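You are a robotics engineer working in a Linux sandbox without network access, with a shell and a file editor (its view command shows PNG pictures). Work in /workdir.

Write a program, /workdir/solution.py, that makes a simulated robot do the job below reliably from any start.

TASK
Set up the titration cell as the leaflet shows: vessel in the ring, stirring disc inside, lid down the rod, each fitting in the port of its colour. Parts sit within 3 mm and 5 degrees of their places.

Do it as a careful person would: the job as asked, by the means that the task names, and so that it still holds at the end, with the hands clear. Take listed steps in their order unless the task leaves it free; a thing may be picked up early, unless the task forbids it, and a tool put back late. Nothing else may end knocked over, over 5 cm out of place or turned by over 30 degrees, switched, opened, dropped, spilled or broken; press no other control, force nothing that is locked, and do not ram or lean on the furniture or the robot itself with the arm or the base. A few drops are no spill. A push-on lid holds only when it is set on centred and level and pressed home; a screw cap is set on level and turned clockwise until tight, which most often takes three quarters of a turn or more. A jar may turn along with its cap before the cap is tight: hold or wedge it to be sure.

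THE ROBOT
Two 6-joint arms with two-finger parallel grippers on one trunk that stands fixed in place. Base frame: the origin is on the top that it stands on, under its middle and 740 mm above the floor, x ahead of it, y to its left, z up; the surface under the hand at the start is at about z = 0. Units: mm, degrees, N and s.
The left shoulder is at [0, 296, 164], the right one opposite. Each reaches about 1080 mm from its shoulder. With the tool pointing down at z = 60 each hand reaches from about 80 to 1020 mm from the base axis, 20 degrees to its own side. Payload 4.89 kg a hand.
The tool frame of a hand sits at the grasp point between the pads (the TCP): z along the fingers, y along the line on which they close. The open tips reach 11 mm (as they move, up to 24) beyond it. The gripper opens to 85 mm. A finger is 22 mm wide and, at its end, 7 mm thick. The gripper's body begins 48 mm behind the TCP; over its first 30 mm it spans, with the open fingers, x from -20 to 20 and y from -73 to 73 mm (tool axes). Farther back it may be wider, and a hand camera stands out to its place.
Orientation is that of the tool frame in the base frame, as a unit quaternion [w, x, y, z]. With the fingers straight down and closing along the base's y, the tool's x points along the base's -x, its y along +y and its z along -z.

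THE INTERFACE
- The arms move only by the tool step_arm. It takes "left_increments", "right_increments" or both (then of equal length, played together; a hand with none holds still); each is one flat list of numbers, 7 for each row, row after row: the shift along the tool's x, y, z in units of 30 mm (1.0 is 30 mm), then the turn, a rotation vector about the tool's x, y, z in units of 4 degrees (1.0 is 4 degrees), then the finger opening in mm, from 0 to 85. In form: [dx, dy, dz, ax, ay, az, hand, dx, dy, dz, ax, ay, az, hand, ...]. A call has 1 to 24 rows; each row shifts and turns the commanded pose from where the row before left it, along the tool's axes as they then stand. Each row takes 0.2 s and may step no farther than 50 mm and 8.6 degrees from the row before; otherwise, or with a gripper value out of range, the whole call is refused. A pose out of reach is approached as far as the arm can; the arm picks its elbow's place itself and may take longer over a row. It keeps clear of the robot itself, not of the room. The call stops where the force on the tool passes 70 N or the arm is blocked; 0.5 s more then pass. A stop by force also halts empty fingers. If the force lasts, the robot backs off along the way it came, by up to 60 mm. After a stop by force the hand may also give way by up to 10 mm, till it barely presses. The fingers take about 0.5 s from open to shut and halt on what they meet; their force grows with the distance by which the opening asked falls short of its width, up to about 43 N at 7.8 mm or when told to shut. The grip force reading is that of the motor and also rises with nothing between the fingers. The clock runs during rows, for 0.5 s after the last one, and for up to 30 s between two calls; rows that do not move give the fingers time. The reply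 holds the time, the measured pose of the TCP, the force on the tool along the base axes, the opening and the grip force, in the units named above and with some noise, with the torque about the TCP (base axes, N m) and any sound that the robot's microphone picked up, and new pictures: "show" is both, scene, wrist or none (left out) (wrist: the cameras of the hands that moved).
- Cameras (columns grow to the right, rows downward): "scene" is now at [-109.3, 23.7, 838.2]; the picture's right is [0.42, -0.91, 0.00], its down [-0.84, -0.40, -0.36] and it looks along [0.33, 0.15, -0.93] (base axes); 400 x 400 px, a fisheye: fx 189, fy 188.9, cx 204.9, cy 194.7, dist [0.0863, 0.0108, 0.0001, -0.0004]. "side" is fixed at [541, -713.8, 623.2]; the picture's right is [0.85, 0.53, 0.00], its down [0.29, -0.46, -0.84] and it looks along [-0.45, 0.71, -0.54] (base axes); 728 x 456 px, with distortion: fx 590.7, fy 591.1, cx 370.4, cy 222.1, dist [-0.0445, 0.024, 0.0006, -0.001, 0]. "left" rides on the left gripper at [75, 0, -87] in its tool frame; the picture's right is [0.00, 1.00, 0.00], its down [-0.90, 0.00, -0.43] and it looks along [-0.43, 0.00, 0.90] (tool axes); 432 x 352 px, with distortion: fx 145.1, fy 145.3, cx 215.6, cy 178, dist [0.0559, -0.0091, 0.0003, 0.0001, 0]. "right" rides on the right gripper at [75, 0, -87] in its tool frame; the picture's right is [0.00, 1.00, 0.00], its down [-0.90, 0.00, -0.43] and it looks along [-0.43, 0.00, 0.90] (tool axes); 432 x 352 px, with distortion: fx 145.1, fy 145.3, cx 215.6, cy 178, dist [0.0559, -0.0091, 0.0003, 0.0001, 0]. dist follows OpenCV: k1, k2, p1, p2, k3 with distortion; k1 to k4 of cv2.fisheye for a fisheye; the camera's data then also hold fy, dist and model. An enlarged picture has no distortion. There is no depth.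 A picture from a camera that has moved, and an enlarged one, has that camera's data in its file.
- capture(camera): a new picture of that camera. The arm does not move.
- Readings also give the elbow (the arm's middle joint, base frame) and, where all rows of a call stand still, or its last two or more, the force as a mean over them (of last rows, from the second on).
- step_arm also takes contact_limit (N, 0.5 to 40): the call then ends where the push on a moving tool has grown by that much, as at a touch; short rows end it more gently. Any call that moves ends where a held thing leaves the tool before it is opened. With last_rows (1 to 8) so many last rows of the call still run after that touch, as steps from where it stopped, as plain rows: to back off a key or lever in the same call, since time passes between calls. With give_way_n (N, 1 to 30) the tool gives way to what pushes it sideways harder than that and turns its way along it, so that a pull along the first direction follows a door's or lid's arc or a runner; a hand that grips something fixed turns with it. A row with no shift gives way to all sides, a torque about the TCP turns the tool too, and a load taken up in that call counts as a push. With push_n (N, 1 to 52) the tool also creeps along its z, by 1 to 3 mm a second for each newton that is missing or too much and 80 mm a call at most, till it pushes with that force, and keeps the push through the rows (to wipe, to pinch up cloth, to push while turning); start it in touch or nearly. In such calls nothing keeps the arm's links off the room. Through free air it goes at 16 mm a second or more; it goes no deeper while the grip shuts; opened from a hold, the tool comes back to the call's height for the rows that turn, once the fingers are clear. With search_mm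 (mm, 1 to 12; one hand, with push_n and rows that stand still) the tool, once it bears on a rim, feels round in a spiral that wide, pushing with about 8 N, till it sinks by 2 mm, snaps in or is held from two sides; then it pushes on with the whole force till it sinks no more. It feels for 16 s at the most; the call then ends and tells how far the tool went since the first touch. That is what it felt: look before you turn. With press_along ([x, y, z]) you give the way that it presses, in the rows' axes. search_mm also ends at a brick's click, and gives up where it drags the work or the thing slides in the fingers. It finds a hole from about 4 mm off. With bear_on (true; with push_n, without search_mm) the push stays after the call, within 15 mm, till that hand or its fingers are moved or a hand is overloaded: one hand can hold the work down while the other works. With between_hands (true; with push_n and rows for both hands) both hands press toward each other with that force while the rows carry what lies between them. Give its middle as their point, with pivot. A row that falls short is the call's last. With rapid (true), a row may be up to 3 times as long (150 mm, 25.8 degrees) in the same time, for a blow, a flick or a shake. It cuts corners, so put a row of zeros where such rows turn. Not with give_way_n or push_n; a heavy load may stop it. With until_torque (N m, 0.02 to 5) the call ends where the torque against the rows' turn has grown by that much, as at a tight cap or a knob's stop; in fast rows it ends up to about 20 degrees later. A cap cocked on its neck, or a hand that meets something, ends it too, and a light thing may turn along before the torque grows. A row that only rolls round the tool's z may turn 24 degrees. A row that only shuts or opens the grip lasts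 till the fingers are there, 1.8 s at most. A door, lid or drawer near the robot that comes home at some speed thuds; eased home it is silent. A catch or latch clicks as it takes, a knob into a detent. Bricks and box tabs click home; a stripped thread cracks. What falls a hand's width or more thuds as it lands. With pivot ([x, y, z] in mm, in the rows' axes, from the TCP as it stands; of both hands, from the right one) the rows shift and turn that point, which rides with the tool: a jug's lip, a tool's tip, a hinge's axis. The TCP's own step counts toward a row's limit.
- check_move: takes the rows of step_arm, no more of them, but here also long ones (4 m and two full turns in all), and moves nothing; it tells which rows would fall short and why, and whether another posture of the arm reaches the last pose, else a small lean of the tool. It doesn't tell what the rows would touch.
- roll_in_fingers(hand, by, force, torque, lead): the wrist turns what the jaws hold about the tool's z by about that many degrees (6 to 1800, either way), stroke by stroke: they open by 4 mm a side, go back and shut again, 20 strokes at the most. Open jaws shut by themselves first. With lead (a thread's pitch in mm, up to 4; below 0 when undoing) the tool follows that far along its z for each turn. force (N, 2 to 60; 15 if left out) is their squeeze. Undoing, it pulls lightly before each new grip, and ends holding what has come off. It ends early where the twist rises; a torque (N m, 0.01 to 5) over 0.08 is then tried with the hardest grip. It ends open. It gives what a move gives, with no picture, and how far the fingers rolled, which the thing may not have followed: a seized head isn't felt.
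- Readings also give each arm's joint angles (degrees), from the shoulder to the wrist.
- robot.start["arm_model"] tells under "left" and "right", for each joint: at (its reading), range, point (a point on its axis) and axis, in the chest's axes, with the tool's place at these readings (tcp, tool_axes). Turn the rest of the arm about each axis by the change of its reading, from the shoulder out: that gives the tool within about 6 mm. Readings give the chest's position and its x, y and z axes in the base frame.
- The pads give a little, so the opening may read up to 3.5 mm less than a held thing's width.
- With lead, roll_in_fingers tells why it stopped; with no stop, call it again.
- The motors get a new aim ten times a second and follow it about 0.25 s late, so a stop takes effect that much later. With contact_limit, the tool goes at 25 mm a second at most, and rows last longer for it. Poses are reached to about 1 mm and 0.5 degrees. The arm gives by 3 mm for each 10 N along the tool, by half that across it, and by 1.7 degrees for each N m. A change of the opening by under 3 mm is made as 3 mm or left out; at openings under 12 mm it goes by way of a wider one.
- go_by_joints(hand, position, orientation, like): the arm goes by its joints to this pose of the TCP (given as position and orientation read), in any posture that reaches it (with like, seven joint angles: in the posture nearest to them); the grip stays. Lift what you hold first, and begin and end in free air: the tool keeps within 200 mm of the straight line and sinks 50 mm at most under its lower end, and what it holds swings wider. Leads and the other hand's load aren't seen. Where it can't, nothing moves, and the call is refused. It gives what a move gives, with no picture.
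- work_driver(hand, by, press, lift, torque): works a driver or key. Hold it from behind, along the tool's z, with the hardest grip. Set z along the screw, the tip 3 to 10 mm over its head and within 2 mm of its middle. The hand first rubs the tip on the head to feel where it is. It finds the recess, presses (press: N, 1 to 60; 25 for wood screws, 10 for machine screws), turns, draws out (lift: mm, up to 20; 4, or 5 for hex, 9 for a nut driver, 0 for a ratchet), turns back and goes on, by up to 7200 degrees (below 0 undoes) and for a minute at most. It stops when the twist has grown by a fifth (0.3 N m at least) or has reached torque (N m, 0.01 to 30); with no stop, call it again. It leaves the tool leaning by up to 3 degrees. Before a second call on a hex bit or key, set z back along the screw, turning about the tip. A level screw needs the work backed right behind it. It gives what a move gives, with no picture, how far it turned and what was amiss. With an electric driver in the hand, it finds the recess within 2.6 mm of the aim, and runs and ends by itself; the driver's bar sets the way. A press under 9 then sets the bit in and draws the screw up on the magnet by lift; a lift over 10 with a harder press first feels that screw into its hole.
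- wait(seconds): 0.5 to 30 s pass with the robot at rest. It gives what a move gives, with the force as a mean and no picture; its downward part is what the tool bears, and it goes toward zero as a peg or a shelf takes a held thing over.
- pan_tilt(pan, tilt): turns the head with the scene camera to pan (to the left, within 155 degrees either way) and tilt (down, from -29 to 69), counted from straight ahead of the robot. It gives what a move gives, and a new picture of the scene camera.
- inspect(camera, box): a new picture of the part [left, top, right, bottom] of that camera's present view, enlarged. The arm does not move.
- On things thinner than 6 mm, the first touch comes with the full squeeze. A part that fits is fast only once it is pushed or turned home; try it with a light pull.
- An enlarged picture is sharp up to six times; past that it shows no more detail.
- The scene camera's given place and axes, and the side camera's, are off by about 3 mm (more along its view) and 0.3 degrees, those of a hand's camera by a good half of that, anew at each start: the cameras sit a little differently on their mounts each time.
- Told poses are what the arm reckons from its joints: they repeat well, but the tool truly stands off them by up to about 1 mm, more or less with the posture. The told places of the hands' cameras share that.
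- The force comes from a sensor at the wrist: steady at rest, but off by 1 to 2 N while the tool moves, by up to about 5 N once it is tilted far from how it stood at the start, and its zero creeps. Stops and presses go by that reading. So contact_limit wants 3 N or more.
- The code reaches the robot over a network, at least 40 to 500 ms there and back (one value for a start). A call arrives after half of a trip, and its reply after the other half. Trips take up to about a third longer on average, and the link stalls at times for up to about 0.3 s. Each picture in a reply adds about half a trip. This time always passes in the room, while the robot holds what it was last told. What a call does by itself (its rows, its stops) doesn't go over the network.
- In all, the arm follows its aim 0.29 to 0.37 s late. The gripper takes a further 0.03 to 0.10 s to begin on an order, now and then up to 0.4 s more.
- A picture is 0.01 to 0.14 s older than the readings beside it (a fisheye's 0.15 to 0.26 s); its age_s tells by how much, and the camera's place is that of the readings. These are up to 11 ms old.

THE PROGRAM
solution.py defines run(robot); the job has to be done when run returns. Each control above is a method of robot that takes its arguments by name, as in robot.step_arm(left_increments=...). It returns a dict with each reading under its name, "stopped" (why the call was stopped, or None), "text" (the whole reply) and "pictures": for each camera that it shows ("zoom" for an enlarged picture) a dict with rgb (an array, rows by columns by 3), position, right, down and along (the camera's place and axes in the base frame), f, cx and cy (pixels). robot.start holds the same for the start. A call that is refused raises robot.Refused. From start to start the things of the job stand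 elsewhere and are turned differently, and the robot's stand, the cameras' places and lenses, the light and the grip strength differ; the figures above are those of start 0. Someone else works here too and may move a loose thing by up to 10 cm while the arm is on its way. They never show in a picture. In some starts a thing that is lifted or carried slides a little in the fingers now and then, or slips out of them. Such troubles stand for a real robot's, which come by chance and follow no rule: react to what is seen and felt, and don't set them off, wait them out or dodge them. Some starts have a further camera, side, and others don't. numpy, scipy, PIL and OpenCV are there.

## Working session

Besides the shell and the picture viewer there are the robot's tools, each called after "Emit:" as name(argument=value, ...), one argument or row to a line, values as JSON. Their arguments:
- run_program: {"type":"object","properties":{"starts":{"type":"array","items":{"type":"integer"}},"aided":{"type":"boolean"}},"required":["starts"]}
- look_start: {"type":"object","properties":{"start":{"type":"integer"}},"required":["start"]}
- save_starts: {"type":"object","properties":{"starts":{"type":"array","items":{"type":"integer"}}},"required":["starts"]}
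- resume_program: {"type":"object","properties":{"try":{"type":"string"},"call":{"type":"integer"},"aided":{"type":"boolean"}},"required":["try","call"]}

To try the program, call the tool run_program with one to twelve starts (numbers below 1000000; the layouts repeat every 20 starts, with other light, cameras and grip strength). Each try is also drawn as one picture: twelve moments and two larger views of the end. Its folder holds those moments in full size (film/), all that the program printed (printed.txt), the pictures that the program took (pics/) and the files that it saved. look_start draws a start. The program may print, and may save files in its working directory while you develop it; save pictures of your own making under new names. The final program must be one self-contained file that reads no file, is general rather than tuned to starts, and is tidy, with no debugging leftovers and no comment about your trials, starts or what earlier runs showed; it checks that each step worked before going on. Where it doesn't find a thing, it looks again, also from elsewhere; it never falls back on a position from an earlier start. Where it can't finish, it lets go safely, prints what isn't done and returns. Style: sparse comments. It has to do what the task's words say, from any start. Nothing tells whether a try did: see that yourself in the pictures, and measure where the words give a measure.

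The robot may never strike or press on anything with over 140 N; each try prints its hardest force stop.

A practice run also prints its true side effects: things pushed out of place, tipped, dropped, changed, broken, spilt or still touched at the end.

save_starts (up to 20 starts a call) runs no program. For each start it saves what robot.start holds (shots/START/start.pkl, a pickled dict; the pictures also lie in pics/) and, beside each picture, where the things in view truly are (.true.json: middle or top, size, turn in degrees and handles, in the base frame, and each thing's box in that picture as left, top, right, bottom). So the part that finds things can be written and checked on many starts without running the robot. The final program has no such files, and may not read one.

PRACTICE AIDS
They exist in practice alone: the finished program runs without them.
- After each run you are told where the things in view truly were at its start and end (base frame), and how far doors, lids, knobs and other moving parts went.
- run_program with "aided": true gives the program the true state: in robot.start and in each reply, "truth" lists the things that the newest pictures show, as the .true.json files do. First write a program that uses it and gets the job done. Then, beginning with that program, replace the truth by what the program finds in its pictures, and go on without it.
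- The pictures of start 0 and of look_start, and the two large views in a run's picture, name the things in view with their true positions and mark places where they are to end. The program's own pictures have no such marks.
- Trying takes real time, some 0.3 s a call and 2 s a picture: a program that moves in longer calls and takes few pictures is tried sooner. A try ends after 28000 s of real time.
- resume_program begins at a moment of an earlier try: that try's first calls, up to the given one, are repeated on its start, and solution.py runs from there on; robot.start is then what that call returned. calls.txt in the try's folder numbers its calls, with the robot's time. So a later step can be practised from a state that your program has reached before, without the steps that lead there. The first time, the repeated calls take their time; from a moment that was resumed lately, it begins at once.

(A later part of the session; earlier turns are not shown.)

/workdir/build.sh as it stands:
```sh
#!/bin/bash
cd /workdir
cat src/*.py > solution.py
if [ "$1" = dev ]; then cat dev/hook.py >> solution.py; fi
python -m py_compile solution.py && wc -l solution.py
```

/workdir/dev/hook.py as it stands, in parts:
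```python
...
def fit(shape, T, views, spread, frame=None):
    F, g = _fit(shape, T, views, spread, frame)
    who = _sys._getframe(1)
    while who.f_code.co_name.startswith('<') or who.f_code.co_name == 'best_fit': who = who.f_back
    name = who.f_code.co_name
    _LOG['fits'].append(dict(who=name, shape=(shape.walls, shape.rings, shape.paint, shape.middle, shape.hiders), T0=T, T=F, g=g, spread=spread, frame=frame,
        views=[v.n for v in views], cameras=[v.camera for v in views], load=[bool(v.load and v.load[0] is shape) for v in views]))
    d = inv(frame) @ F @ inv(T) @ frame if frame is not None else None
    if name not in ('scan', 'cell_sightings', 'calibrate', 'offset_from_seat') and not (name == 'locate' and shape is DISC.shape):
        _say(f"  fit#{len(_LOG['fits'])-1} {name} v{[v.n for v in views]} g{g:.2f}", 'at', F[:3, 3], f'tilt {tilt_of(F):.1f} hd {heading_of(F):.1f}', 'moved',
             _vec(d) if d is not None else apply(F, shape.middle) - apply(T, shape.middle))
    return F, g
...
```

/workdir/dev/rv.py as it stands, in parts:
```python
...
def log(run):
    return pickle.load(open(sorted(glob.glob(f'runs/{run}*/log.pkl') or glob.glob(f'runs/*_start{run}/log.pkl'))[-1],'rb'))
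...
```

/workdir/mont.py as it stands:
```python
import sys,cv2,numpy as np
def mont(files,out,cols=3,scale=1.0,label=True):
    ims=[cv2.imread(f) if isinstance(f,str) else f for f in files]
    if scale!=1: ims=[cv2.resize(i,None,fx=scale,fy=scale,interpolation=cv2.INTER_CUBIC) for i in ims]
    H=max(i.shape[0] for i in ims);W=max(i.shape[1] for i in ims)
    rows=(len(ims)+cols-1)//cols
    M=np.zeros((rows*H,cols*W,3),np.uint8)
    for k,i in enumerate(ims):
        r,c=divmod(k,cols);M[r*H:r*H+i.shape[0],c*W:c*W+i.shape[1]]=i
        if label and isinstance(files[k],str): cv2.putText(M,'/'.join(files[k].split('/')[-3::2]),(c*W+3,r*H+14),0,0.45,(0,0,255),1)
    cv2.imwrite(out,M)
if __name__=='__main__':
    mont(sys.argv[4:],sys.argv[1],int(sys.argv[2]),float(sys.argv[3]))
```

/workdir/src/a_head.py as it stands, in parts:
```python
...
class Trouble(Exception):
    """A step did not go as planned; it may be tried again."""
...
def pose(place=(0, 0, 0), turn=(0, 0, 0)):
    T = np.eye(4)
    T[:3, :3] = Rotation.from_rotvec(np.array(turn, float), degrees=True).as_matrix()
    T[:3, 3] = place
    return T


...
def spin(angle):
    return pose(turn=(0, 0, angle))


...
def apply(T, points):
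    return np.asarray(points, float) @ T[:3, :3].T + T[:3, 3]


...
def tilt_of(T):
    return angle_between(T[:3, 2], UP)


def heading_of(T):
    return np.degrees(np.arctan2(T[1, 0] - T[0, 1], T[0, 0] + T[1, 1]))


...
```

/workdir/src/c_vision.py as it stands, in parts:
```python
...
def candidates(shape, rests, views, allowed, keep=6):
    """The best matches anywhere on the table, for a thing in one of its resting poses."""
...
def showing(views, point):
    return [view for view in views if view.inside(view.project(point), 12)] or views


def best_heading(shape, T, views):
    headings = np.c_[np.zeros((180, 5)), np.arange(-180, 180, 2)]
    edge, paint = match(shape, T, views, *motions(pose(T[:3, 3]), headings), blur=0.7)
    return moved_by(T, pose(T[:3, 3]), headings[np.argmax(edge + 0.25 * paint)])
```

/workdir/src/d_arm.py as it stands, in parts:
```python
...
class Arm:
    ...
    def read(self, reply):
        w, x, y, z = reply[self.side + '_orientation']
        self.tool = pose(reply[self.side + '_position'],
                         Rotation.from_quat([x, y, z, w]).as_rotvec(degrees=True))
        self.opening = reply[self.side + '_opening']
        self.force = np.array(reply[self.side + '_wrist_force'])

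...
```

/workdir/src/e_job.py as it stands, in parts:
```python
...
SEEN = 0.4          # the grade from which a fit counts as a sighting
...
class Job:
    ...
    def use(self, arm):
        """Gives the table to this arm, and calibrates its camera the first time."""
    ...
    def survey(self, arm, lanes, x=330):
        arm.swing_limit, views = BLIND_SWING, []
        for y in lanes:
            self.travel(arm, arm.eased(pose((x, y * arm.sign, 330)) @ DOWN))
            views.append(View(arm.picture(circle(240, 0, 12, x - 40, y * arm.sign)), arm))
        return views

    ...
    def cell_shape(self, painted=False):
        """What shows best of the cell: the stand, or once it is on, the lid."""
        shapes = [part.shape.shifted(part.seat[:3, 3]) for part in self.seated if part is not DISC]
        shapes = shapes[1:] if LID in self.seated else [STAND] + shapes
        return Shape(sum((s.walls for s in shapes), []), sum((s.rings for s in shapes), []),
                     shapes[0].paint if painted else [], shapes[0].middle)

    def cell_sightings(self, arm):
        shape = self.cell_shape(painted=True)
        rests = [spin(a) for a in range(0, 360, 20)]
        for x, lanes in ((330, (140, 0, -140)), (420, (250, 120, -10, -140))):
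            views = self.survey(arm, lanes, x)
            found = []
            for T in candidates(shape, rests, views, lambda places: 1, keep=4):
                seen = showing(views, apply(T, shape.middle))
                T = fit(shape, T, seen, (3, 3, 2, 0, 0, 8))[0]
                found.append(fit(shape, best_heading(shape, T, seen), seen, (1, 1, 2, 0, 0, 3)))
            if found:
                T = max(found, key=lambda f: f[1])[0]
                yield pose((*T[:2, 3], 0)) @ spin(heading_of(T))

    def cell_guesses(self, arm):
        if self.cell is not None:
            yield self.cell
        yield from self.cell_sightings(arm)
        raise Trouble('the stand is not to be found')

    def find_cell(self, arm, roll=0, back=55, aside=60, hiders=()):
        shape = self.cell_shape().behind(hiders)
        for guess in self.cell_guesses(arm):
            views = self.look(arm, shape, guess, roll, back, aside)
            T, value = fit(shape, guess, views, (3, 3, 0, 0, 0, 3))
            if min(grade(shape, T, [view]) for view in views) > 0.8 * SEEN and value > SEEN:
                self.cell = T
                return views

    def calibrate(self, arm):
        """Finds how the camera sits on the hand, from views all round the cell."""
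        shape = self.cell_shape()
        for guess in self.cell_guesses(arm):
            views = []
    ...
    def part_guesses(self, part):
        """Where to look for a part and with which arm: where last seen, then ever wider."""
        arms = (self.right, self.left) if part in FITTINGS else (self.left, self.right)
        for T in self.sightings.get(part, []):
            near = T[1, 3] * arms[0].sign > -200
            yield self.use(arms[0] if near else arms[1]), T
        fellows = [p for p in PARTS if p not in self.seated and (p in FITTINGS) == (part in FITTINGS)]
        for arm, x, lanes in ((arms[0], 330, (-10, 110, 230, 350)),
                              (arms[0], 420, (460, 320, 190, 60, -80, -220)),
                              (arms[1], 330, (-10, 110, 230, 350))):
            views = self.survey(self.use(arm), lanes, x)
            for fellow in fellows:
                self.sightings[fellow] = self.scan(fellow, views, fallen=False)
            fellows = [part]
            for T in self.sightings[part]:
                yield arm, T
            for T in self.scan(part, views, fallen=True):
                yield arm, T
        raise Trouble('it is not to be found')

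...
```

```bash
cd /workdir && cat > dev/t10.py <<'E'
exec(open('dev/rv.py').read().split("if __name__")[0])
L=log(sys.argv[1])
for k,f in enumerate(L['fits']):
    if len(sys.argv)<3 or f['who'] in sys.argv[2:]: print(k,f['who'],f['views'],round(f['g'],2),f['T'][:3,3],round(heading_of(f['T'])),round(tilt_of(f['T'])))
E
python dev/t10.py 024; python dev/rv.py 024:v0,v1,v2,v3,v7,v8,v9,v10,v11,v12,v13,v14
```

```text
0 cell_sightings [0, 1, 2] 0.86 [232.23  -6.85  -0.56] 147 0
1 cell_sightings [0, 1, 2] 0.86 [232.22  -6.86  -0.58] 147 0
2 cell_sightings [0, 1, 2] 0.86 [232.22  -6.86  -0.56] 147 0
3 cell_sightings [0, 1, 2] 0.86 [232.22  -6.86  -0.58] 147 0
4 cell_sightings [0] 0.12 [260.64 276.73   1.42] -97 0
5 cell_sightings [0] 0.14 [261.33 276.69   1.85] -93 0
6 cell_sightings [0] 0.12 [262.03 276.43   1.52] -118 0
7 cell_sightings [0] 0.13 [262.32 276.48   1.95] -106 0
8 calibrate [3] 0.16 [211.45  -8.73   3.78] 151 0
9 calibrate [4] 0.11 [231.27  11.08  -4.18] 142 0
10 calibrate [5] 0.25 [227.94  13.6   -4.05] 123 0
11 calibrate [6] 0.1 [222.16   6.49   1.79] 137 0
12 cell_sightings [7, 8, 9, 10] 0.09 [183.2  -34.18  -2.34] -100 0
13 cell_sightings [7, 8, 9, 10] 0.09 [182.91 -34.46  -3.48] -100 0
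14 cell_sightings [7, 8] 0.15 [250.48 284.31  -0.54] -92 0
15 cell_sightings [7, 8] 0.14 [250.   284.18  -1.26] -90 0
16 cell_sightings [7, 8] 0.15 [249.76 284.09  -2.22] -91 0
17 cell_sightings [7, 8] 0.15 [249.64 284.16  -2.87] -90 0
18 cell_sightings [7, 8, 9, 10] 0.08 [187.65 -28.23  -0.58] -117 0
19 cell_sightings [7, 8, 9, 10] 0.08 [187.28 -28.92  -1.71] -116 0
20 calibrate [11] 0.2 [256.57 285.14  -1.16] -90 0
21 calibrate [12] 0.31 [274.24 270.29 -13.81] -98 0
22 calibrate [13] 0.45 [280.92 287.87 -22.23] -90 0
23 calibrate [14] 0.27 [256.55 284.97 -15.84] -90 0
```

View /workdir/v/a.png

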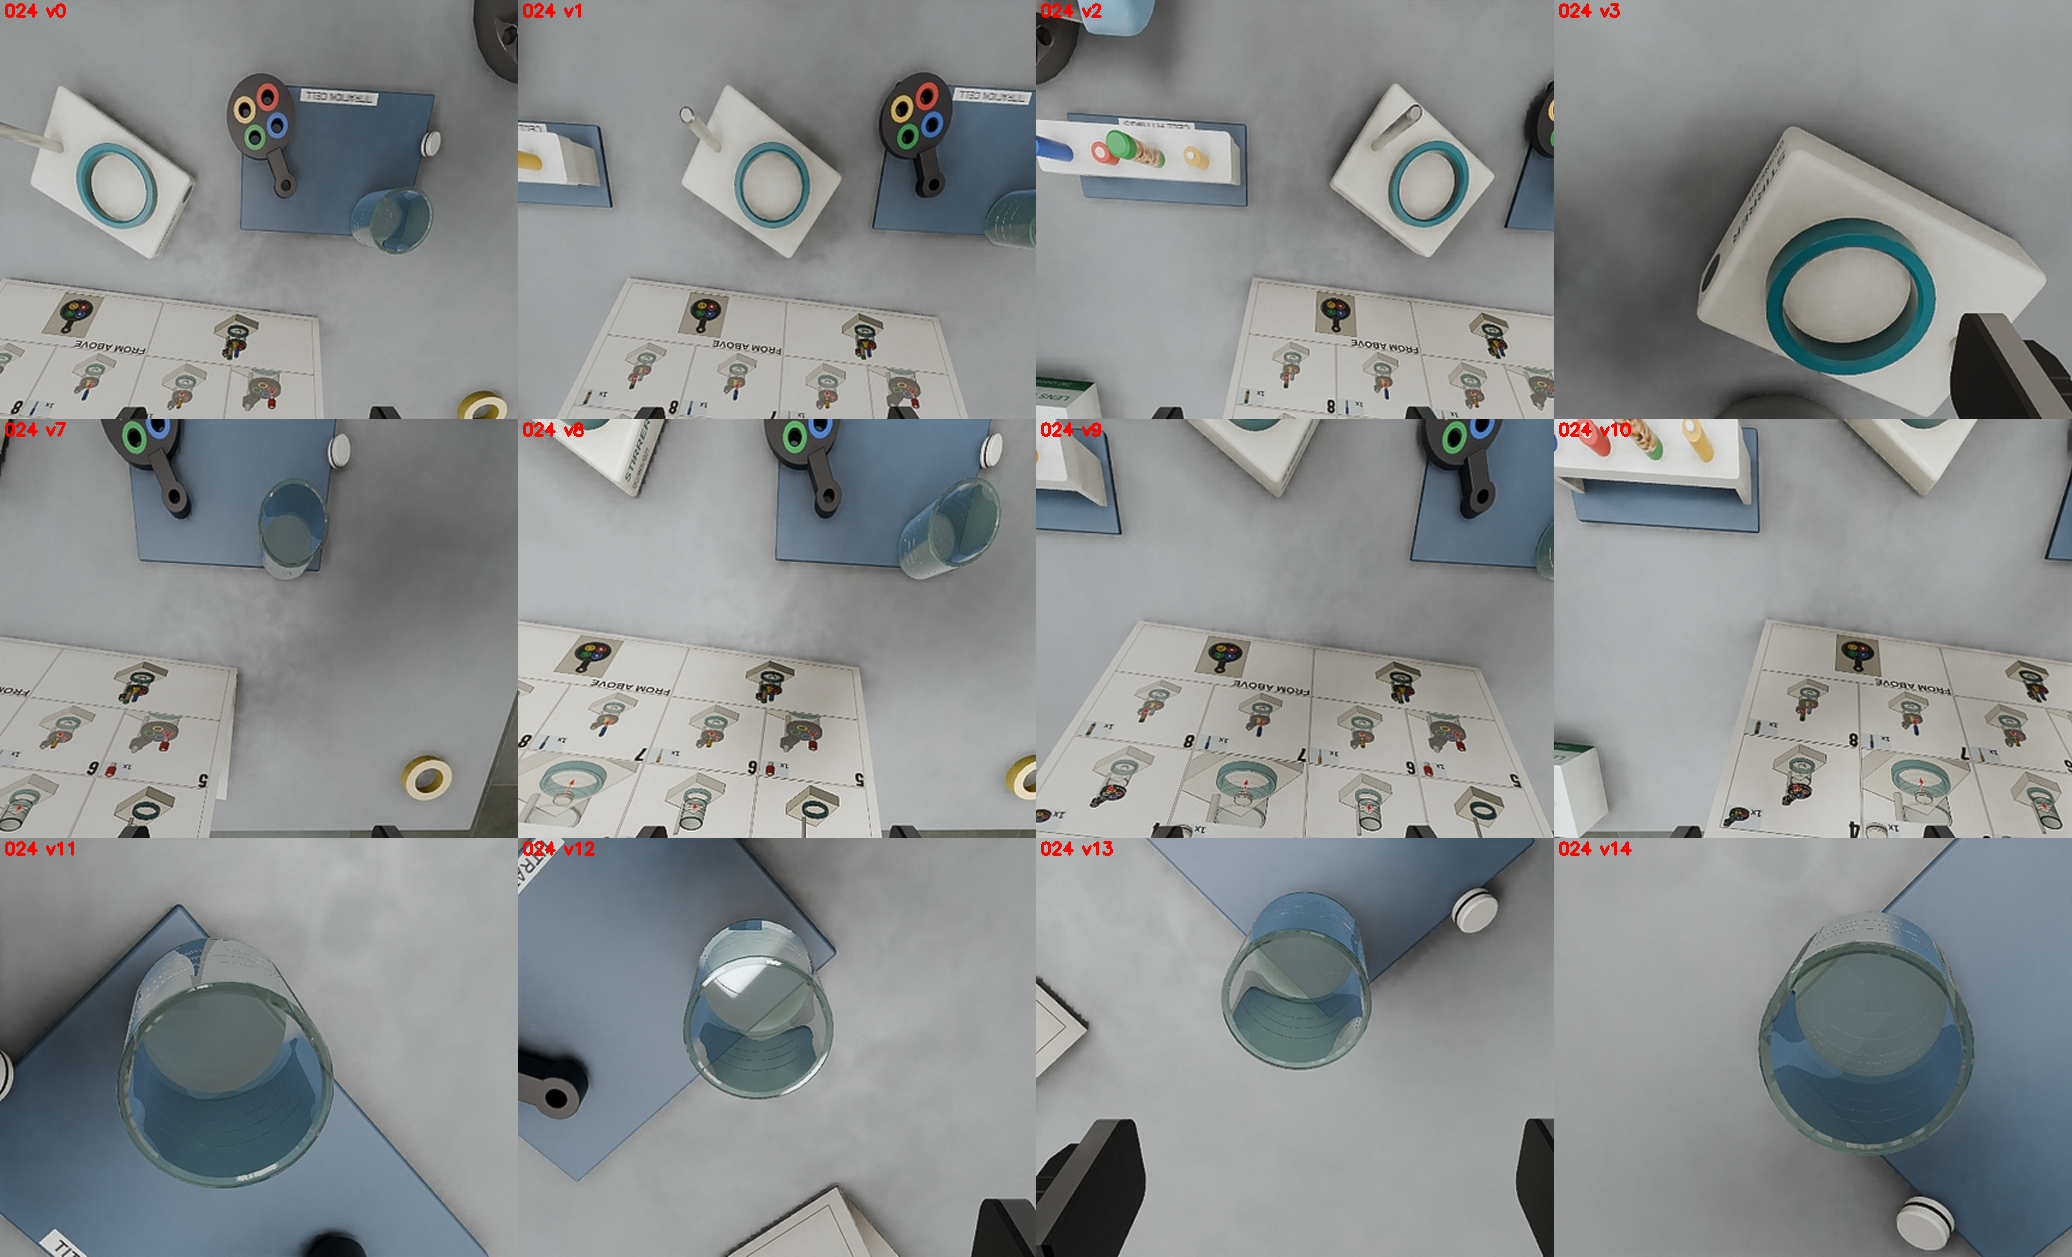

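```bash
cd /workdir && python - <<'E'
def swap(a,b):
    global s
    assert s.count(a)==1,(s.count(a),a)
    s=s.replace(a,b)
def between(a,b,new):
    global s
    i=s.index(a); j=s.index(b,i) if b else len(s)
    s=s[:i]+new+s[j:]
s=open('src/e_job.py').read()
between("    def cell_sightings(","    def find_cell(",'''    def cell_guesses(self, arm):
        """Where to look for the cell: where last seen, then wherever a survey shows it."""
        if self.cell is not None:
            yield self.cell
        shape = self.cell_shape(painted=True)
        rests = [spin(a) for a in range(0, 360, 20)]
        for x in (330, 300, 220, 430):
            views = self.survey(arm, (140, 0, -140) if x == 330 else (210, 80, -50, -180), x)
            found = [(None, 0)]
            for T in candidates(shape, rests, views, lambda places: 1, keep=4):
                seen = showing(views, apply(T, shape.middle))
                T = fit(shape, T, seen, (3, 3, 2, 0, 0, 8))[0]
                found.append(fit(shape, best_heading(shape, T, seen), seen, (1, 1, 2, 0, 0, 3)))
            T, value = max(found, key=lambda f: f[1])
            if value > SEEN / 2:
                yield pose((*T[:2, 3], 0)) @ spin(heading_of(T))
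        raise Trouble('the stand is not to be found')

''')
between("        for arm, x, lanes in ((arms[0], 330,","            views = self.survey(self.use(arm)","""        own_side, across = (-10, 110, 230, 350), (460, 320, 190, 60, -70, -200)
        for arm, x, lanes in ((arms[0], 330, own_side), (arms[0], 260, across),
                              (arms[0], 430, across), (arms[1], 330, own_side)):
""")
open('src/e_job.py','w').write(s)
s=open('dev/hook.py').read()
swap("'cell_sightings'","'cell_guesses'")
open('dev/hook.py','w').write(s)
E
./build.sh dev
```

```text
1263 solution.py
```

Emit:
run_program(
  starts=[11,0,1,9],
  aided=true,
)

```text
start 11: the program ran to its end; ended at 290 s after 183 calls; force stops 0; side effects: none; picture: runs/025_start11/film.png
truly, at the start (base frame, mm): titration stand middle [225.0, -16.0, 80.0], turned 146.0 degrees; titration vessel middle [264.0, 278.0, 48.0], turned 78.0 degrees; stirring disc middle [188.0, 327.0, 10.0], turned 23.0 degrees; cell lid middle [188.0, 151.0, 22.0], turned -66.0 degrees; septum plug middle [207.0, -311.0, 76.0], turned -93.0 degrees; dosing tip middle [212.0, -227.0, 61.0], turned -93.0 degrees; platinum electrode middle [205.0, -353.0, 69.0], turned -93.0 degrees; drying tube middle [210.0, -269.0, 102.0], turned -93.0 degrees; lens wipe box middle [540.0, -510.0, 35.0], turned -97.0 degrees; titration cell leaflet middle [455.0, 0.0, 133.0], turned -98.0 degrees
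truly, at the end (base frame, mm): titration stand middle [225.0, -16.0, 80.0], turned 146.0 degrees; titration vessel middle [232.0, -4.0, 86.0], turned -1.0 degrees; stirring disc middle [181.0, 331.0, 11.0], turned -28.0 degrees; cell lid middle [191.0, 148.0, 22.0], turned -65.0 degrees; septum plug middle [207.0, -311.0, 76.0], turned -93.0 degrees; dosing tip middle [212.0, -227.0, 61.0], turned -93.0 degrees; platinum electrode middle [205.0, -353.0, 69.0], turned -93.0 degrees; drying tube middle [210.0, -269.0, 102.0], turned -93.0 degrees; fitting holder middle [205.0, -290.0, 37.0], turned -93.0 degrees; titration cell leaflet middle [410.0, 22.0, 133.0], turned -83.0 degrees; lens wipe box middle [540.0, -510.0, 35.0], turned -97.0 degrees
9.6   1.7   0. ] g0.72 #126 (0.6s)
stirring disc: there is no way to take hold of it
[108   168] locate stirring disc [188.7 325.4   1.5 -20.    0.3   0. ] g0.73 #136 (0.6s)
stirring disc: there is no way to take hold of it
[112   172] locate stirring disc [188.8 325.6   1.  -19.4   0.1   0. ] g0.72 #146 (0.7s)
stirring disc: there is no way to take hold of it
[116   177] locate stirring disc [188.6 325.5   1.4 -19.8   0.8   0. ] g0.73 #156 (0.6s)
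stirring disc: there is no way to take hold of it
[120   181] locate stirring disc [188.8 327.4   0.8   0.    0.    0. ] g0.74 #166 (0.6s)
[121   181] plan_grasp stirring disc tool [195.1 323.7  28.9] tilt 20 lean 20 roll -27 swing -1/88 (0.1s)
[125   191]   fit#167 pick v[46] g0.76 at [188.7 326.9   1.1] tilt 0.3 hd 0.0 moved [-0.1 -0.5  0.3]
[125   191]   fit#168 pick v[44, 45, 46] g0.69 at [188.6 327.1   4.2] tilt 0.0 hd -0.0 moved [-0.2 -0.3  3.5]
[127   196]       truth stirring disc base [189. 333.  12.] 9.0 66
[127   196]       truth cell lid base [190. 159.  21.] -67.0 0
[127   196]       truth cell parts holder base [213. 227.   4.] -94.0 0
[128   197]       truth stirring disc base [184. 330.  11.] -31.0 93
[128   197]       truth cell lid base [191. 148.  21.] -65.0 0
[128   197]       truth cell parts holder base [211. 218.   4.] -92.0 0
[129   199]       truth stirring disc base [181. 331.  11.] -28.0 90
stirring disc: the fingers did not close on it
[142   214] scan stirring disc False [529.6 482.1   9.2] g0.21 [539.8 142.9  11.6] g0.18 (6.9s)
[142   214] scan lid False [231.5 166.6  26.3] g0.89 [133.3 221.2  25.4] g0.13 (4.3s)
[147   232]       truth titration cell leaflet base [450.  -8. 133.] -97.0 0
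[149   234]       truth titration cell leaflet base [434. -11. 133.] -96.0 0
[150   234] scan stirring disc True [529.6 482.1   9.2] g0.21 [539.8 142.9  11.6] g0.18 (7.2s)
[155   251]       truth titration cell leaflet base [428.  -4. 133.] -94.0 0
[159   257]       truth titration cell leaflet base [410.  22. 133.] -83.0 0
[170   266] scan stirring disc False [ 175.  -311.7   11. ] g0.69 [ 173.6 -328.5   14.7] g0.62 (9.4s)
stirring disc: the left arm did not get where it was going
stirring disc: the left arm did not get where it was going
stirring disc: the left arm did not get where it was going
stirring disc: the left arm did not get where it was going
the left arm did not get where it was going
Not done: stirring disc, lid, septum plug, dosing tip, platinum electrode, drying tube
views 68 cpu 61

start 0: the program ran to its end; ended at 1459 s after 853 calls; force stops 0; side effects: none; picture: runs/025_start0/film.png
truly, at the start (base frame, mm): titration stand middle [287.0, -49.0, 80.0], turned -96.0 degrees; titration vessel middle [302.0, 262.0, 48.0], turned -74.0 degrees; stirring disc middle [234.0, 328.0, 11.0], turned 167.0 degrees; cell lid middle [272.0, 139.0, 22.0], turned 152.0 degrees; septum plug middle [275.0, -266.0, 76.0], turned -76.0 degrees; dosing tip middle [254.0, -185.0, 61.0], turned -76.0 degrees; platinum electrode middle [285.0, -307.0, 69.0], turned -76.0 degrees; drying tube middle [264.0, -226.0, 102.0], turned -76.0 degrees; titration cell leaflet middle [546.0, 41.0, 133.0], turned -89.0 degrees; lens wipe box middle [590.0, -510.0, 35.0], turned -97.0 degrees; fitting holder middle [265.0, -247.0, 37.0], turned -76.0 degrees; cell parts holder middle [246.0, 212.0, 4.0], turned -98.0 degrees
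truly, at the end (base frame, mm): titration stand middle [287.0, -49.0, 80.0], turned -96.0 degrees; titration vessel middle [273.0, -48.0, 86.0], turned -125.0 degrees; stirring disc middle [234.0, 328.0, 11.0], turned 167.0 degrees; cell lid middle [272.0, 139.0, 22.0], turned 152.0 degrees; septum plug middle [275.0, -266.0, 76.0], turned -76.0 degrees; dosing tip middle [254.0, -185.0, 61.0], turned -76.0 degrees; platinum electrode middle [285.0, -307.0, 69.0], turned -76.0 degrees; drying tube middle [264.0, -226.0, 102.0], turned -76.0 degrees; lens wipe box middle [590.0, -510.0, 35.0], turned -97.0 degrees
ing disc False [353.7 -43.7  11.8] g0.36 [ 290.1 -338.5   13.7] g0.22 (10.4s)
[607  1062] scan stirring disc True [353.7 -43.7  11.8] g0.36 [ 290.1 -338.5   13.7] g0.22 (10.8s)
[624  1097] scan stirring disc False [ 542.7 -218.3   16.9] g0.32 [204.  -68.3  12.2] g0.27 (6.9s)
[632  1114] scan stirring disc True [ 542.7 -218.3   16.9] g0.32 [204.  -68.3  12.2] g0.27 (6.7s)
stirring disc: it is not to be found
[657  1152] scan stirring disc False [210.5 -25.3  12.6] g0.33 [207.6 -50.3  13.3] g0.31 (6.9s)
[657  1152] scan lid False [249.8  99.6  26.8] g0.89 [327.6 104.5  26.1] g0.13 (3.3s)
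[665  1171] scan stirring disc True [210.5 -25.3  12.6] g0.33 [207.6 -50.3  13.3] g0.31 (6.4s)
[685  1198] scan stirring disc False [207.3 -56.8  13.9] g0.67 [171.1 223.5  12.1] g0.55 (8.8s)
[693  1217] scan stirring disc True [207.3 -56.8  13.9] g0.67 [171.1 223.5  12.1] g0.55 (9.0s)
[713  1248] scan stirring disc False [353.8 -42.5  11.7] g0.40 [635.3 -18.3  12.2] g0.18 (10.2s)
[718  1266]       truth titration cell leaflet base [677.  29. 137.] -91.0 9
[720  1267]       truth titration cell leaflet base [656.  29. 133.] -91.0 0
[721  1267] scan stirring disc True [353.8 -42.5  11.7] g0.40 [635.3 -18.3  12.2] g0.18 (10.0s)
[726  1286]       truth titration cell leaflet base [677.  30. 136.] -91.0 8
[728  1287]       truth titration cell leaflet base [658.  29. 133.] -91.0 0
[738  1300] scan stirring disc False [ 242.7 -278.7    8.9] g0.46 [ 270.9 -327.9    4. ] g0.24 (6.5s)
[746  1314] scan stirring disc True [ 242.7 -278.7    8.9] g0.46 [ 270.9 -327.9    4. ] g0.24 (7.3s)
stirring disc: it is not to be found
[771  1350] scan stirring disc False [227.5 -17.7   6.7] g0.24 [ 265.3 -196.9   12.7] g0.23 (7.3s)
[771  1350] scan lid False [249.6  99.6  27.3] g0.89 [349.1 201.3  12.6] g0.13 (3.5s)
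stirring disc: the left arm did not get where it was going
stirring disc: the left arm did not get where it was going
stirring disc: the left arm did not get where it was going
stirring disc: the left arm did not get where it was going
stirring disc: the left arm did not get where it was going
stirring disc: the left arm did not get where it was going
stirring disc: the left arm did not get where it was going
stirring disc: the left arm did not get where it was going
stirring disc: the left arm did not get where it was going
stirring disc: the left arm did not get where it was going
Not done: stirring disc, lid, septum plug, dosing tip, platinum electrode, drying tube
views 399 cpu 529

start 1: the program ran to its end; ended at 505 s after 301 calls; force stops 0; side effects: none; picture: runs/025_start1/film.png
truly, at the start (base frame, mm): titration stand middle [323.0, -80.0, 80.0], turned 44.0 degrees; titration vessel middle [375.0, 277.0, 46.0], turned 40.0 degrees; stirring disc middle [299.0, 222.0, 13.0], turned -88.0 degrees; cell lid middle [329.0, 117.0, 22.0], turned 52.0 degrees; septum plug middle [302.0, -312.0, 76.0], turned -88.0 degrees; dosing tip middle [298.0, -228.0, 61.0], turned -88.0 degrees; platinum electrode middle [304.0, -354.0, 69.0], turned -88.0 degrees; drying tube middle [300.0, -270.0, 102.0], turned -88.0 degrees; titration cell leaflet middle [550.0, -23.0, 133.0], turned -94.0 degrees; lens wipe box middle [640.0, -560.0, 35.0], turned -97.0 degrees; cell parts holder middle [339.0, 163.0, 4.0], turned -88.0 degrees; fitting holder middle [297.0, -291.0, 37.0], turned -88.0 degrees
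truly, at the end (base frame, mm): titration stand middle [323.0, -80.0, 80.0], turned 44.0 degrees; titration vessel middle [333.0, -90.0, 86.0], turned -20.0 degrees; stirring disc middle [333.0, -91.0, 55.0], turned -146.0 degrees; cell lid middle [318.0, -75.0, 133.0], turned 44.0 degrees; septum plug middle [333.0, -108.0, 140.0], turned 1.0 degrees; dosing tip middle [351.0, -90.0, 125.0], turned -103.0 degrees; platinum electrode middle [316.0, -90.0, 133.0], turned -104.0 degrees; drying tube middle [334.0, -73.0, 166.0], turned -43.0 degrees
0 0
[265   448]   fit#153 find_cell v[79, 80] g0.82 at [332.8 -89.5   0. ] tilt 0.0 hd 44.2 moved [-0.5  0.4 -0. ]
[265   448] offset_from_seat platinum electrode [ 0.2  0.2 -0.1 -0.1  0.4 -0. ] g0.82 #155 (0.3s)
[269   453]   fit#156 locate v[81, 82] g0.79 at [ 300.4 -269.7   74.4] tilt 0.2 hd -0.0 moved [0.6 0.3 0.4]
[269   453] locate drying tube [ 300.3 -269.7   74.4    0.     0.     0. ] g0.79 #156 (0.1s)
[270   453] plan_grasp drying tube tool [ 300.3 -269.7  144.4] tilt 0 lean 0 roll 4 swing -4/88 (1.0s)
[273   459]   fit#157 pick v[83] g0.81 at [ 301.1 -269.5   73.3] tilt 0.2 hd -0.0 moved [ 0.6  0.1 -1.2]
[273   459]   fit#158 pick v[81, 82, 83] g0.79 at [ 300.3 -269.6   74.3] tilt 0.0 hd -0.0 moved [ 0.   0.  -0.1]
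[276   466] take drying tube opening 16.8 held [  0.2   0.   69.8  -0.  180.   -0.2] (0.0s)
[277   468]       truth drying tube HAND [ 0.4 -0.6 41.9] -88.0 1
[280   471]   fit#159 sight_load v[84] g0.55 at [ 300.6 -269.4  217.3] tilt 0.1 hd -0.0 moved [-0.   0.  -0.3 -0.  -0.1 -0. ]
[280   471]   fit#160 sight_load v[84] g0.49 at [ 303.2 -269.4  202.9] tilt 2.9 hd 0.0 moved [ -0.2  -0.  -14.7  -0.   -2.9   0. ]
[280   471]   fit#161 sight_load v[84] g0.57 at [ 301.5 -269.4  215.1] tilt 0.6 hd 0.0 moved [ 1.6  0.  -2.5 -0.   0.6  0. ]
[284   477]   fit#162 find_cell v[85, 86] g0.82 at [332.8 -89.8   0. ] tilt 0.0 hd 44.2 moved [ 0.1 -0.3  0. ]
[288   483]   fit#163 sight_load v[87] g0.54 at [333.8 -72.  160.9] tilt 0.3 hd 44.0 moved [ 0.3 -0.  -0.4 -0.  -0.1 -0. ]
[288   483]   fit#164 sight_load v[87] g0.55 at [333.9 -71.9 160.6] tilt 0.3 hd 44.0 moved [ 0.5 -0.  -0.8 -0.  -0.1 -0. ]
[288   483]   fit#165 sight_load v[87] g0.61 at [334.5 -71.4 158.8] tilt 0.4 hd 44.0 moved [ 1.8 -0.  -2.6 -0.   0.5 -0. ]
[289   483]   fit#166 insert v[88] g0.79 at [332.7 -89.9   0. ] tilt 0.0 hd 44.2 moved [-0.1 -0.1 -0. ]
[289   483]   fit#167 insert v[88] g0.79 at [332.7 -89.9   0. ] tilt 0.0 hd 44.2 moved [-0.1 -0.1 -0. ]
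[292   491] play stopped in row 5 (right hand): the force on the tool changed by as muc {'contact_limit': 4} at [333.2 -72.2 208.2] F [0.3, 0.6, 0.2] (0.0s)
[292   491] lower drying tube left 0.4 xy [ 0.2 -0.2] F [0.3, 0.6, 0.2] (0.0s)
[293   492]       truth drying tube base [334. -73. 166.] -43.0 0
[299   499]   fit#168 find_cell v[89, 90] g0.81 at [333.3 -89.8   0. ] tilt 0.0 hd 43.8 moved [0.6 0.1 0. ]
[299   499] offset_from_seat drying tube [-0.1 -0.3  0.3 -0.1  0.  -0. ] g0.79 #170 (0.4s)
The cell is set up.
views 91 cpu 35

start 9: the program ran to its end; ended at 475 s after 301 calls; force stops 0; side effects: none; picture: runs/025_start9/film.png
truly, at the start (base frame, mm): titration stand middle [318.0, -26.0, 80.0], turned 105.0 degrees; titration vessel middle [224.0, 282.0, 48.0], turned 107.0 degrees; stirring disc middle [315.0, 264.0, 13.0], turned 12.0 degrees; cell lid middle [246.0, 150.0, 18.0], turned -105.0 degrees; septum plug middle [234.0, -249.0, 76.0], turned -90.0 degrees; dosing tip middle [235.0, -165.0, 61.0], turned -90.0 degrees; platinum electrode middle [234.0, -291.0, 69.0], turned -90.0 degrees; drying tube middle [234.0, -207.0, 102.0], turned -90.0 degrees; titration cell leaflet middle [532.0, 36.0, 133.0], turned -86.0 degrees; lens wipe box middle [590.0, -510.0, 35.0], turned -97.0 degrees; cell parts holder middle [247.0, 266.0, 4.0], turned -79.0 degrees
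truly, at the end (base frame, mm): titration stand middle [318.0, -26.0, 80.0], turned 105.0 degrees; titration vessel middle [332.0, -23.0, 86.0], turned 61.0 degrees; stirring disc middle [332.0, -22.0, 55.0], turned -28.0 degrees; cell lid middle [311.0, -29.0, 133.0], turned 105.0 degrees; septum plug middle [347.0, -32.0, 140.0], turned -106.0 degrees; dosing tip middle [341.0, -8.0, 125.0], turned -46.0 degrees; platinum electrode middle [323.0, -38.0, 133.0], turned -61.0 degrees; drying tube middle [317.0, -14.0, 166.0], turned 0.0 degrees; lens wipe box middle [590.0, -510.0, 35.0], turned -97.0 degrees
0. ] tilt 0.0 hd 104.8 moved [-0.2  0.1  0. ]
[265   421] offset_from_seat platinum electrode [ 0.4 -0.1 -0.   0.2 -0.1  0. ] g0.75 #157 (0.3s)
[269   426]   fit#158 locate v[81, 82] g0.74 at [ 233.9 -206.5   74.4] tilt 0.1 hd -0.0 moved [ 0.8  0.1 -0.4]
[269   426] locate drying tube [ 233.8 -206.6   74.4    0.     0.     0. ] g0.74 #158 (0.1s)
[270   426] plan_grasp drying tube tool [ 233.8 -206.6  144.3] tilt 0 lean 0 roll 7 swing -22/88 (0.8s)
[273   432]   fit#159 pick v[83] g0.71 at [ 234.3 -206.5   73.8] tilt 0.1 hd 0.0 moved [ 0.5 -0.  -0.6]
[273   432]   fit#160 pick v[81, 82, 83] g0.72 at [ 233.9 -206.7   74.4] tilt 0.0 hd -0.0 moved [ 0.  -0.1  0. ]
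[276   438] take drying tube opening 16.0 held [  0.1   0.   70.7 -23.6 178.4  -0. ] (0.0s)
[277   440]       truth drying tube HAND [-0.3 -0.9 43.3] -90.0 1
[280   443]   fit#161 sight_load v[84] g0.49 at [ 233.6 -206.4  217.8] tilt 0.0 hd -0.0 moved [ 0.1 -0.  -0.2 -0.   0.  -0. ]
[280   443]   fit#162 sight_load v[84] g0.49 at [ 233.7 -206.4  217.5] tilt 0.1 hd -0.0 moved [ 0.2 -0.  -0.5 -0.   0.1 -0. ]
[280   443]   fit#163 sight_load v[84] g0.52 at [ 234.5 -206.2  215.7] tilt 0.6 hd -0.0 moved [ 1.6 -0.  -2.3 -0.   0.6 -0. ]
[281   447]       truth drying tube HAND [ 0.7 -1.3 45.7] -2.0 0
[284   449]   fit#164 find_cell v[85, 86] g0.82 at [330.6 -22.5   0. ] tilt 0.0 hd 104.9 moved [0.2 0.2 0. ]
[288   454]   fit#165 sight_load v[87] g0.40 at [315.9 -13.9 160.8] tilt 0.4 hd 89.8 moved [-1.   0.  -0.9  0.  -0.4 -0. ]
[288   454]   fit#166 sight_load v[87] g0.54 at [315.6 -12.9 158.3] tilt 0.3 hd 89.8 moved [ 0.3  0.  -3.4  0.  -0.2  0. ]
[288   454]   fit#167 sight_load v[87] g0.57 at [315.5 -12.3 156.8] tilt 0.5 hd 89.8 moved [ 1.5 -0.  -4.9 -0.   0.3 -0. ]
[289   454]   fit#168 insert v[88] g0.80 at [330.5 -22.5   0. ] tilt 0.0 hd 105.0 moved [-0.  -0.1 -0. ]
[289   454]   fit#169 insert v[88] g0.80 at [330.5 -22.5   0. ] tilt 0.0 hd 104.9 moved [-0.  -0.1 -0. ]
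[292   462] play stopped in row 5 (right hand): the force on the tool changed by as muc {'contact_limit': 4} at [315.6 -14.1 211.8] F [0.2, -1.0, 0.3] (0.0s)
[292   462] lower drying tube left -0.3 xy [ 0.4 -0.4] F [0.2, -1.0, 0.3] (0.0s)
[293   463]       truth drying tube base [317. -14. 166.] 0.0 0
[299   470]   fit#170 find_cell v[89, 90] g0.78 at [331.  -22.8   0. ] tilt 0.0 hd 104.8 moved [ 0.5 -0.3  0. ]
[299   470] offset_from_seat drying tube [-0.2 -0.1  0.8  0.2 -0.1  0. ] g0.76 #172 (0.4s)
The cell is set up.
views 91 cpu 35
```

```bash
cd /workdir && grep -n "disc" runs/025_start0/printed.txt | head -12; python dev/t10.py 025_start0 scan locate | sed -n 1,75p | awk '{print}' | grep -n "" | sed -n 5,50p; grep -v "fit#" runs/025_start11/printed.txt | cut -c1-200 | sed -n 1,60p
```

```text
3:[ 27    39] scan stirring disc False [221.6 -15.1  13. ] g0.43 [207.9 -50.   13.5] g0.23 (7.8s)
26:[ 77   114] scan stirring disc False [220.2 -10.1  13.4] g0.40 [207.6 -49.7  13.5] g0.33 (6.5s)
28:[ 85   133] scan stirring disc True [220.2 -10.1  13.4] g0.40 [207.6 -49.7  13.5] g0.33 (6.4s)
29:[105   160] scan stirring disc False [170.8 224.4  10.6] g0.58 [166.2 192.8  10.2] g0.40 (9.4s)
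30:[113   179] scan stirring disc True [170.8 224.4  10.6] g0.58 [166.2 192.8  10.2] g0.40 (8.3s)
31:[133   207] scan stirring disc False [ 283.8 -343.9    7.3] g0.51 [355.1 -40.9  10.2] g0.17 (10.9s)
32:[141   228] scan stirring disc True [ 283.8 -343.9    7.3] g0.51 [355.1 -40.9  10.2] g0.17 (10.7s)
34:[168   280] scan stirring disc False [ 242.8 -278.8    7.9] g0.47 [ 539.3 -183.7   14.3] g0.24 (7.0s)
35:[176   296] scan stirring disc True [ 242.8 -278.8    7.9] g0.47 [ 539.3 -183.7   14.3] g0.24 (6.5s)
36:stirring disc: it is not to be found
38:[201   335] scan stirring disc False [207.1 -47.8  13.4] g0.43 [210.6 -25.4  12.9] g0.34 (6.8s)
40:[209   354] scan stirring disc True [207.1 -47.8  13.4] g0.43 [210.6 -25.4  12.9] g0.34 (6.8s)
5:16 scan [7, 8, 9] 0.33 [476.67 -60.24  18.63] 0 27
6:17 scan [7, 8, 9, 10] 0.19 [275.72 163.05   0.57] 0 9
7:18 scan [7, 8] 0.23 [207.87 -50.02  13.49] -6 92
8:19 scan [7, 8, 9] 0.4 [210.52 -24.52  12.39] -5 91
9:20 scan [7, 8, 9, 10] 0.22 [530.77 252.37  16.25] 87 92
10:21 scan [7, 8, 9] 0.43 [221.57 -15.13  12.97] 175 90
11:22 scan [7, 8, 9, 10] 0.03 [530.76 564.14  14.73] 40 88
12:23 scan [7, 8, 9, 10] 0.02 [533.6  567.53  14.07] 79 91
13:24 scan [7, 8, 9, 10] 0.89 [249.64  99.6   26.64] 152 1
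14:25 scan [7, 8, 9, 10] 0.89 [249.65  99.59  26.63] 152 1
15:26 scan [7, 8, 9, 10] 0.12 [349.52 201.8   14.49] -79 9
16:27 scan [7, 8, 9, 10] 0.12 [352.84 178.76   7.15] -96 14
17:28 scan [7, 8, 9, 10] 0.12 [361.25 114.45  26.18] -118 1
18:29 scan [7, 8, 9, 10] 0.09 [338.38 148.73  11.19] -69 18
19:30 locate [11, 12] 0.88 [301.86 261.94   7.6 ] 0 0
20:45 locate [21, 22] 0.32 [220.41 -19.71  13.15] 176 95
21:46 locate [21, 22] 0.21 [233.35 -23.3   34.93] -11 22
22:47 locate [21, 22] 0.15 [229.8  -12.56  22.46] 7 28
23:48 locate [21, 22] 0.06 [231.7  -16.29  15.17] 53 42
24:49 locate [21, 22] 0.24 [234.26 -23.55  32.78] 116 23
25:50 locate [21, 22] 0.2 [239.1  -12.69  22.51] 173 20
26:51 locate [21, 22] 0.09 [233.16 -26.63  25.26] -145 33
27:52 locate [21, 22] 0.11 [223.51 -19.47  -0.58] -58 43
28:53 locate [21, 22] 0.32 [210.24 -21.    13.89] -5 85
29:54 locate [21, 22] -0.01 [199.61 -11.25  12.4 ] 65 95
30:55 locate [23, 24] 0.28 [205.82 -59.28   9.15] 0 87
31:56 locate [23, 24] 0.09 [225.75 -55.11  13.19] -2 28
32:57 locate [23, 24] 0.12 [222.99 -52.16  30.91] 9 30
33:58 locate [23, 24] 0.07 [226.77 -54.35  15.  ] 63 39
34:59 locate [23, 24] 0.07 [226.81 -63.79  22.55] 102 24
35:60 locate [23, 24] 0.01 [230.4  -63.35  19.07] 170 37
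36:61 locate [23, 24] 0.02 [225.59 -65.44  22.55] -127 31
37:62 locate [23, 24] 0.03 [226.29 -51.87  27.81] -67 37
38:63 locate [23, 24] 0.28 [205.83 -60.27   9.23] 1 86
39:64 locate [23, 24] 0.09 [227.09 -69.21  28.53] 95 43
40:65 scan [25, 26] 0.33 [207.61 -49.68  13.51] -5 93
41:66 scan [25, 26, 27] 0.3 [210.52 -23.73  12.52] -5 89
42:67 scan [25, 26, 27, 28] 0.12 [537.63 251.52  15.64] 83 89
43:68 scan [25, 26, 27] 0.4 [220.17 -10.12  13.4 ] 179 84
44:69 scan [25] 0.22 [ 266.01 -196.33   13.76] 4 88
45:70 scan [25, 26] 0.2 [221.72 -63.98   9.57] 6 7
46:71 scan [25, 26, 27, 28] 0.89 [249.72  99.63  26.84] 152 1
47:72 scan [25, 26, 27, 28] 0.89 [249.72  99.63  26.85] 152 1
48:73 scan [25, 26, 27, 28] 0.13 [351.01 148.44  26.06] -118 1
49:74 scan [25, 26, 27, 28] 0.11 [353.96 183.86  15.29] -92 9
50:75 scan [25, 26, 27, 28] 0.12 [361.29 114.86  30.62] -118 3
[ 19    32] calibrate left [0.72, -0.22, -0.3, -0.07, 0.03, 0.1] cell [232.5  -5.5   0.   -0.   -0.  146.3] (4.2s)
[ 27    41] scan vessel False [263.4 277.9   7.1] g0.69 [525.4 479.2  29.4] g0.31 (1.0s)
[ 27    41] scan stirring disc False [188.  324.6   2.6] g0.79 [223.6  49.7  10.9] g0.25 (7.9s)
[ 27    41] scan lid False [228.9 167.8  26. ] g0.89 [202.8  60.7  48.2] g0.13 (5.3s)
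[ 31    60] locate vessel [264.3 278.1   7.3   0.    0.    0. ] g0.85 #30 (14.4s)
[ 32    60] plan_grasp vessel tool [264.3 278.1  72.9] tilt 0 lean 0 roll 2 swing -2/45 (0.5s)
[ 38    73] take vessel opening 59.2 held [  0.1   0.   66.2  -0.2 179.9  -0.2] (0.0s)
[ 39    74]       truth titration vessel HAND [ 1.3  0.2 25.6] 78.0 0
[ 54    97] play stopped in row 6 (left hand): TOUCH {'contact_limit': 4} at [232.5  -5.8 111.6] F [-0.6, -0.4, 1.3] (0.0s)
[ 54    97] lower vessel left -0.6 xy [-0.  -0.1] F [-0.6, -0.4, 1.3] (0.0s)
[ 55    98]       truth titration vessel base [232.  -4.  86.] -1.0 0
[ 61   105] offset_from_seat vessel [ 0.5  0.4 -0.7  0.6 -0.   0. ] g0.77 #44 (0.3s)
[ 65   111] locate stirring disc [188.9 325.5   0.6 -20.3   0.7   0. ] g0.69 #54 (0.6s)
[ 66   111] reaches left hand would fall short: row 4 (row 4: the arm would meet the robot's body; short by 7.0 mm and 0.0 degrees; no clear posture reaches the last pose from here; it does with the t
[ 67   111] reaches left hand would fall short: row 4 (row 4: the arm would meet the robot's body; short by 7.0 mm and 0.0 degrees; no clear posture reaches the last pose from here; it does with the t
stirring disc: there is no way to take hold of it
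[ 71   116] locate stirring disc [188.7 325.5   0.5 -19.4   1.7   0. ] g0.72 #64 (0.6s)
[ 72   116] plan_grasp stirring disc tool [189.5 318.   28.7] tilt 26 lean 45 roll -64 swing -24/88 (0.1s)
[ 77   131] play stopped in row 12 (left hand): the force on the tool changed by as muc {'contact_limit': 5} at [188.9 316.5  33.5] F [-0.4, 0.2, 0.7] (0.0s)
stirring disc: a finger met something
[ 84   141] locate stirring disc [188.5 325.6   1.5 -19.7   1.7   0. ] g0.72 #76 (0.6s)
stirring disc: there is no way to take hold of it
[ 88   146] locate stirring disc [188.6 325.6   1.2 -19.7   0.7   0. ] g0.72 #86 (0.6s)
stirring disc: there is no way to take hold of it
[ 92   150] locate stirring disc [188.7 325.6   1.5 -19.8   1.    0. ] g0.73 #96 (0.6s)
stirring disc: there is no way to take hold of it
[ 96   155] locate stirring disc [189.3 325.3   1.5 -20.4  -2.8   0. ] g0.72 #106 (0.6s)
stirring disc: there is no way to take hold of it
[100   159] locate stirring disc [188.8 325.5   1.5 -19.8   0.1   0. ] g0.71 #116 (0.6s)
stirring disc: there is no way to take hold of it
[104   163] locate stirring disc [188.6 325.5   1.6 -19.6   1.7   0. ] g0.72 #126 (0.6s)
stirring disc: there is no way to take hold of it
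[108   168] locate stirring disc [188.7 325.4   1.5 -20.    0.3   0. ] g0.73 #136 (0.6s)
stirring disc: there is no way to take hold of it
[112   172] locate stirring disc [188.8 325.6   1.  -19.4   0.1   0. ] g0.72 #146 (0.7s)
stirring disc: there is no way to take hold of it
[116   177] locate stirring disc [188.6 325.5   1.4 -19.8   0.8   0. ] g0.73 #156 (0.6s)
stirring disc: there is no way to take hold of it
[120   181] locate stirring disc [188.8 327.4   0.8   0.    0.    0. ] g0.74 #166 (0.6s)
[121   181] plan_grasp stirring disc tool [195.1 323.7  28.9] tilt 20 lean 20 roll -27 swing -1/88 (0.1s)
[127   196]       truth stirring disc base [189. 333.  12.] 9.0 66
[127   196]       truth cell lid base [190. 159.  21.] -67.0 0
[127   196]       truth cell parts holder base [213. 227.   4.] -94.0 0
[128   197]       truth stirring disc base [184. 330.  11.] -31.0 93
[128   197]       truth cell lid base [191. 148.  21.] -65.0 0
[128   197]       truth cell parts holder base [211. 218.   4.] -92.0 0
[129   199]       truth stirring disc base [181. 331.  11.] -28.0 90
stirring disc: the fingers did not close on it
[142   214] scan stirring disc False [529.6 482.1   9.2] g0.21 [539.8 142.9  11.6] g0.18 (6.9s)
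[142   214] scan lid False [231.5 166.6  26.3] g0.89 [133.3 221.2  25.4] g0.13 (4.3s)
[147   232]       truth titration cell leaflet base [450.  -8. 133.] -97.0 0
[149   234]       truth titration cell leaflet base [434. -11. 133.] -96.0 0
[150   234] scan stirring disc True [529.6 482.1   9.2] g0.21 [539.8 142.9  11.6] g0.18 (7.2s)
[155   251]       truth titration cell leaflet base [428.  -4. 133.] -94.0 0
[159   257]       truth titration cell leaflet base [410.  22. 133.] -83.0 0
[170   266] scan stirring disc False [ 175.  -311.7   11. ] g0.69 [ 173.6 -328.5   14.7] g0.62 (9.4s)
stirring disc: the left arm did not get where it was going
stirring disc: the left arm did not get where it was going
stirring disc: the left arm did not get where it was going
stirring disc: the left arm did not get where it was going
```

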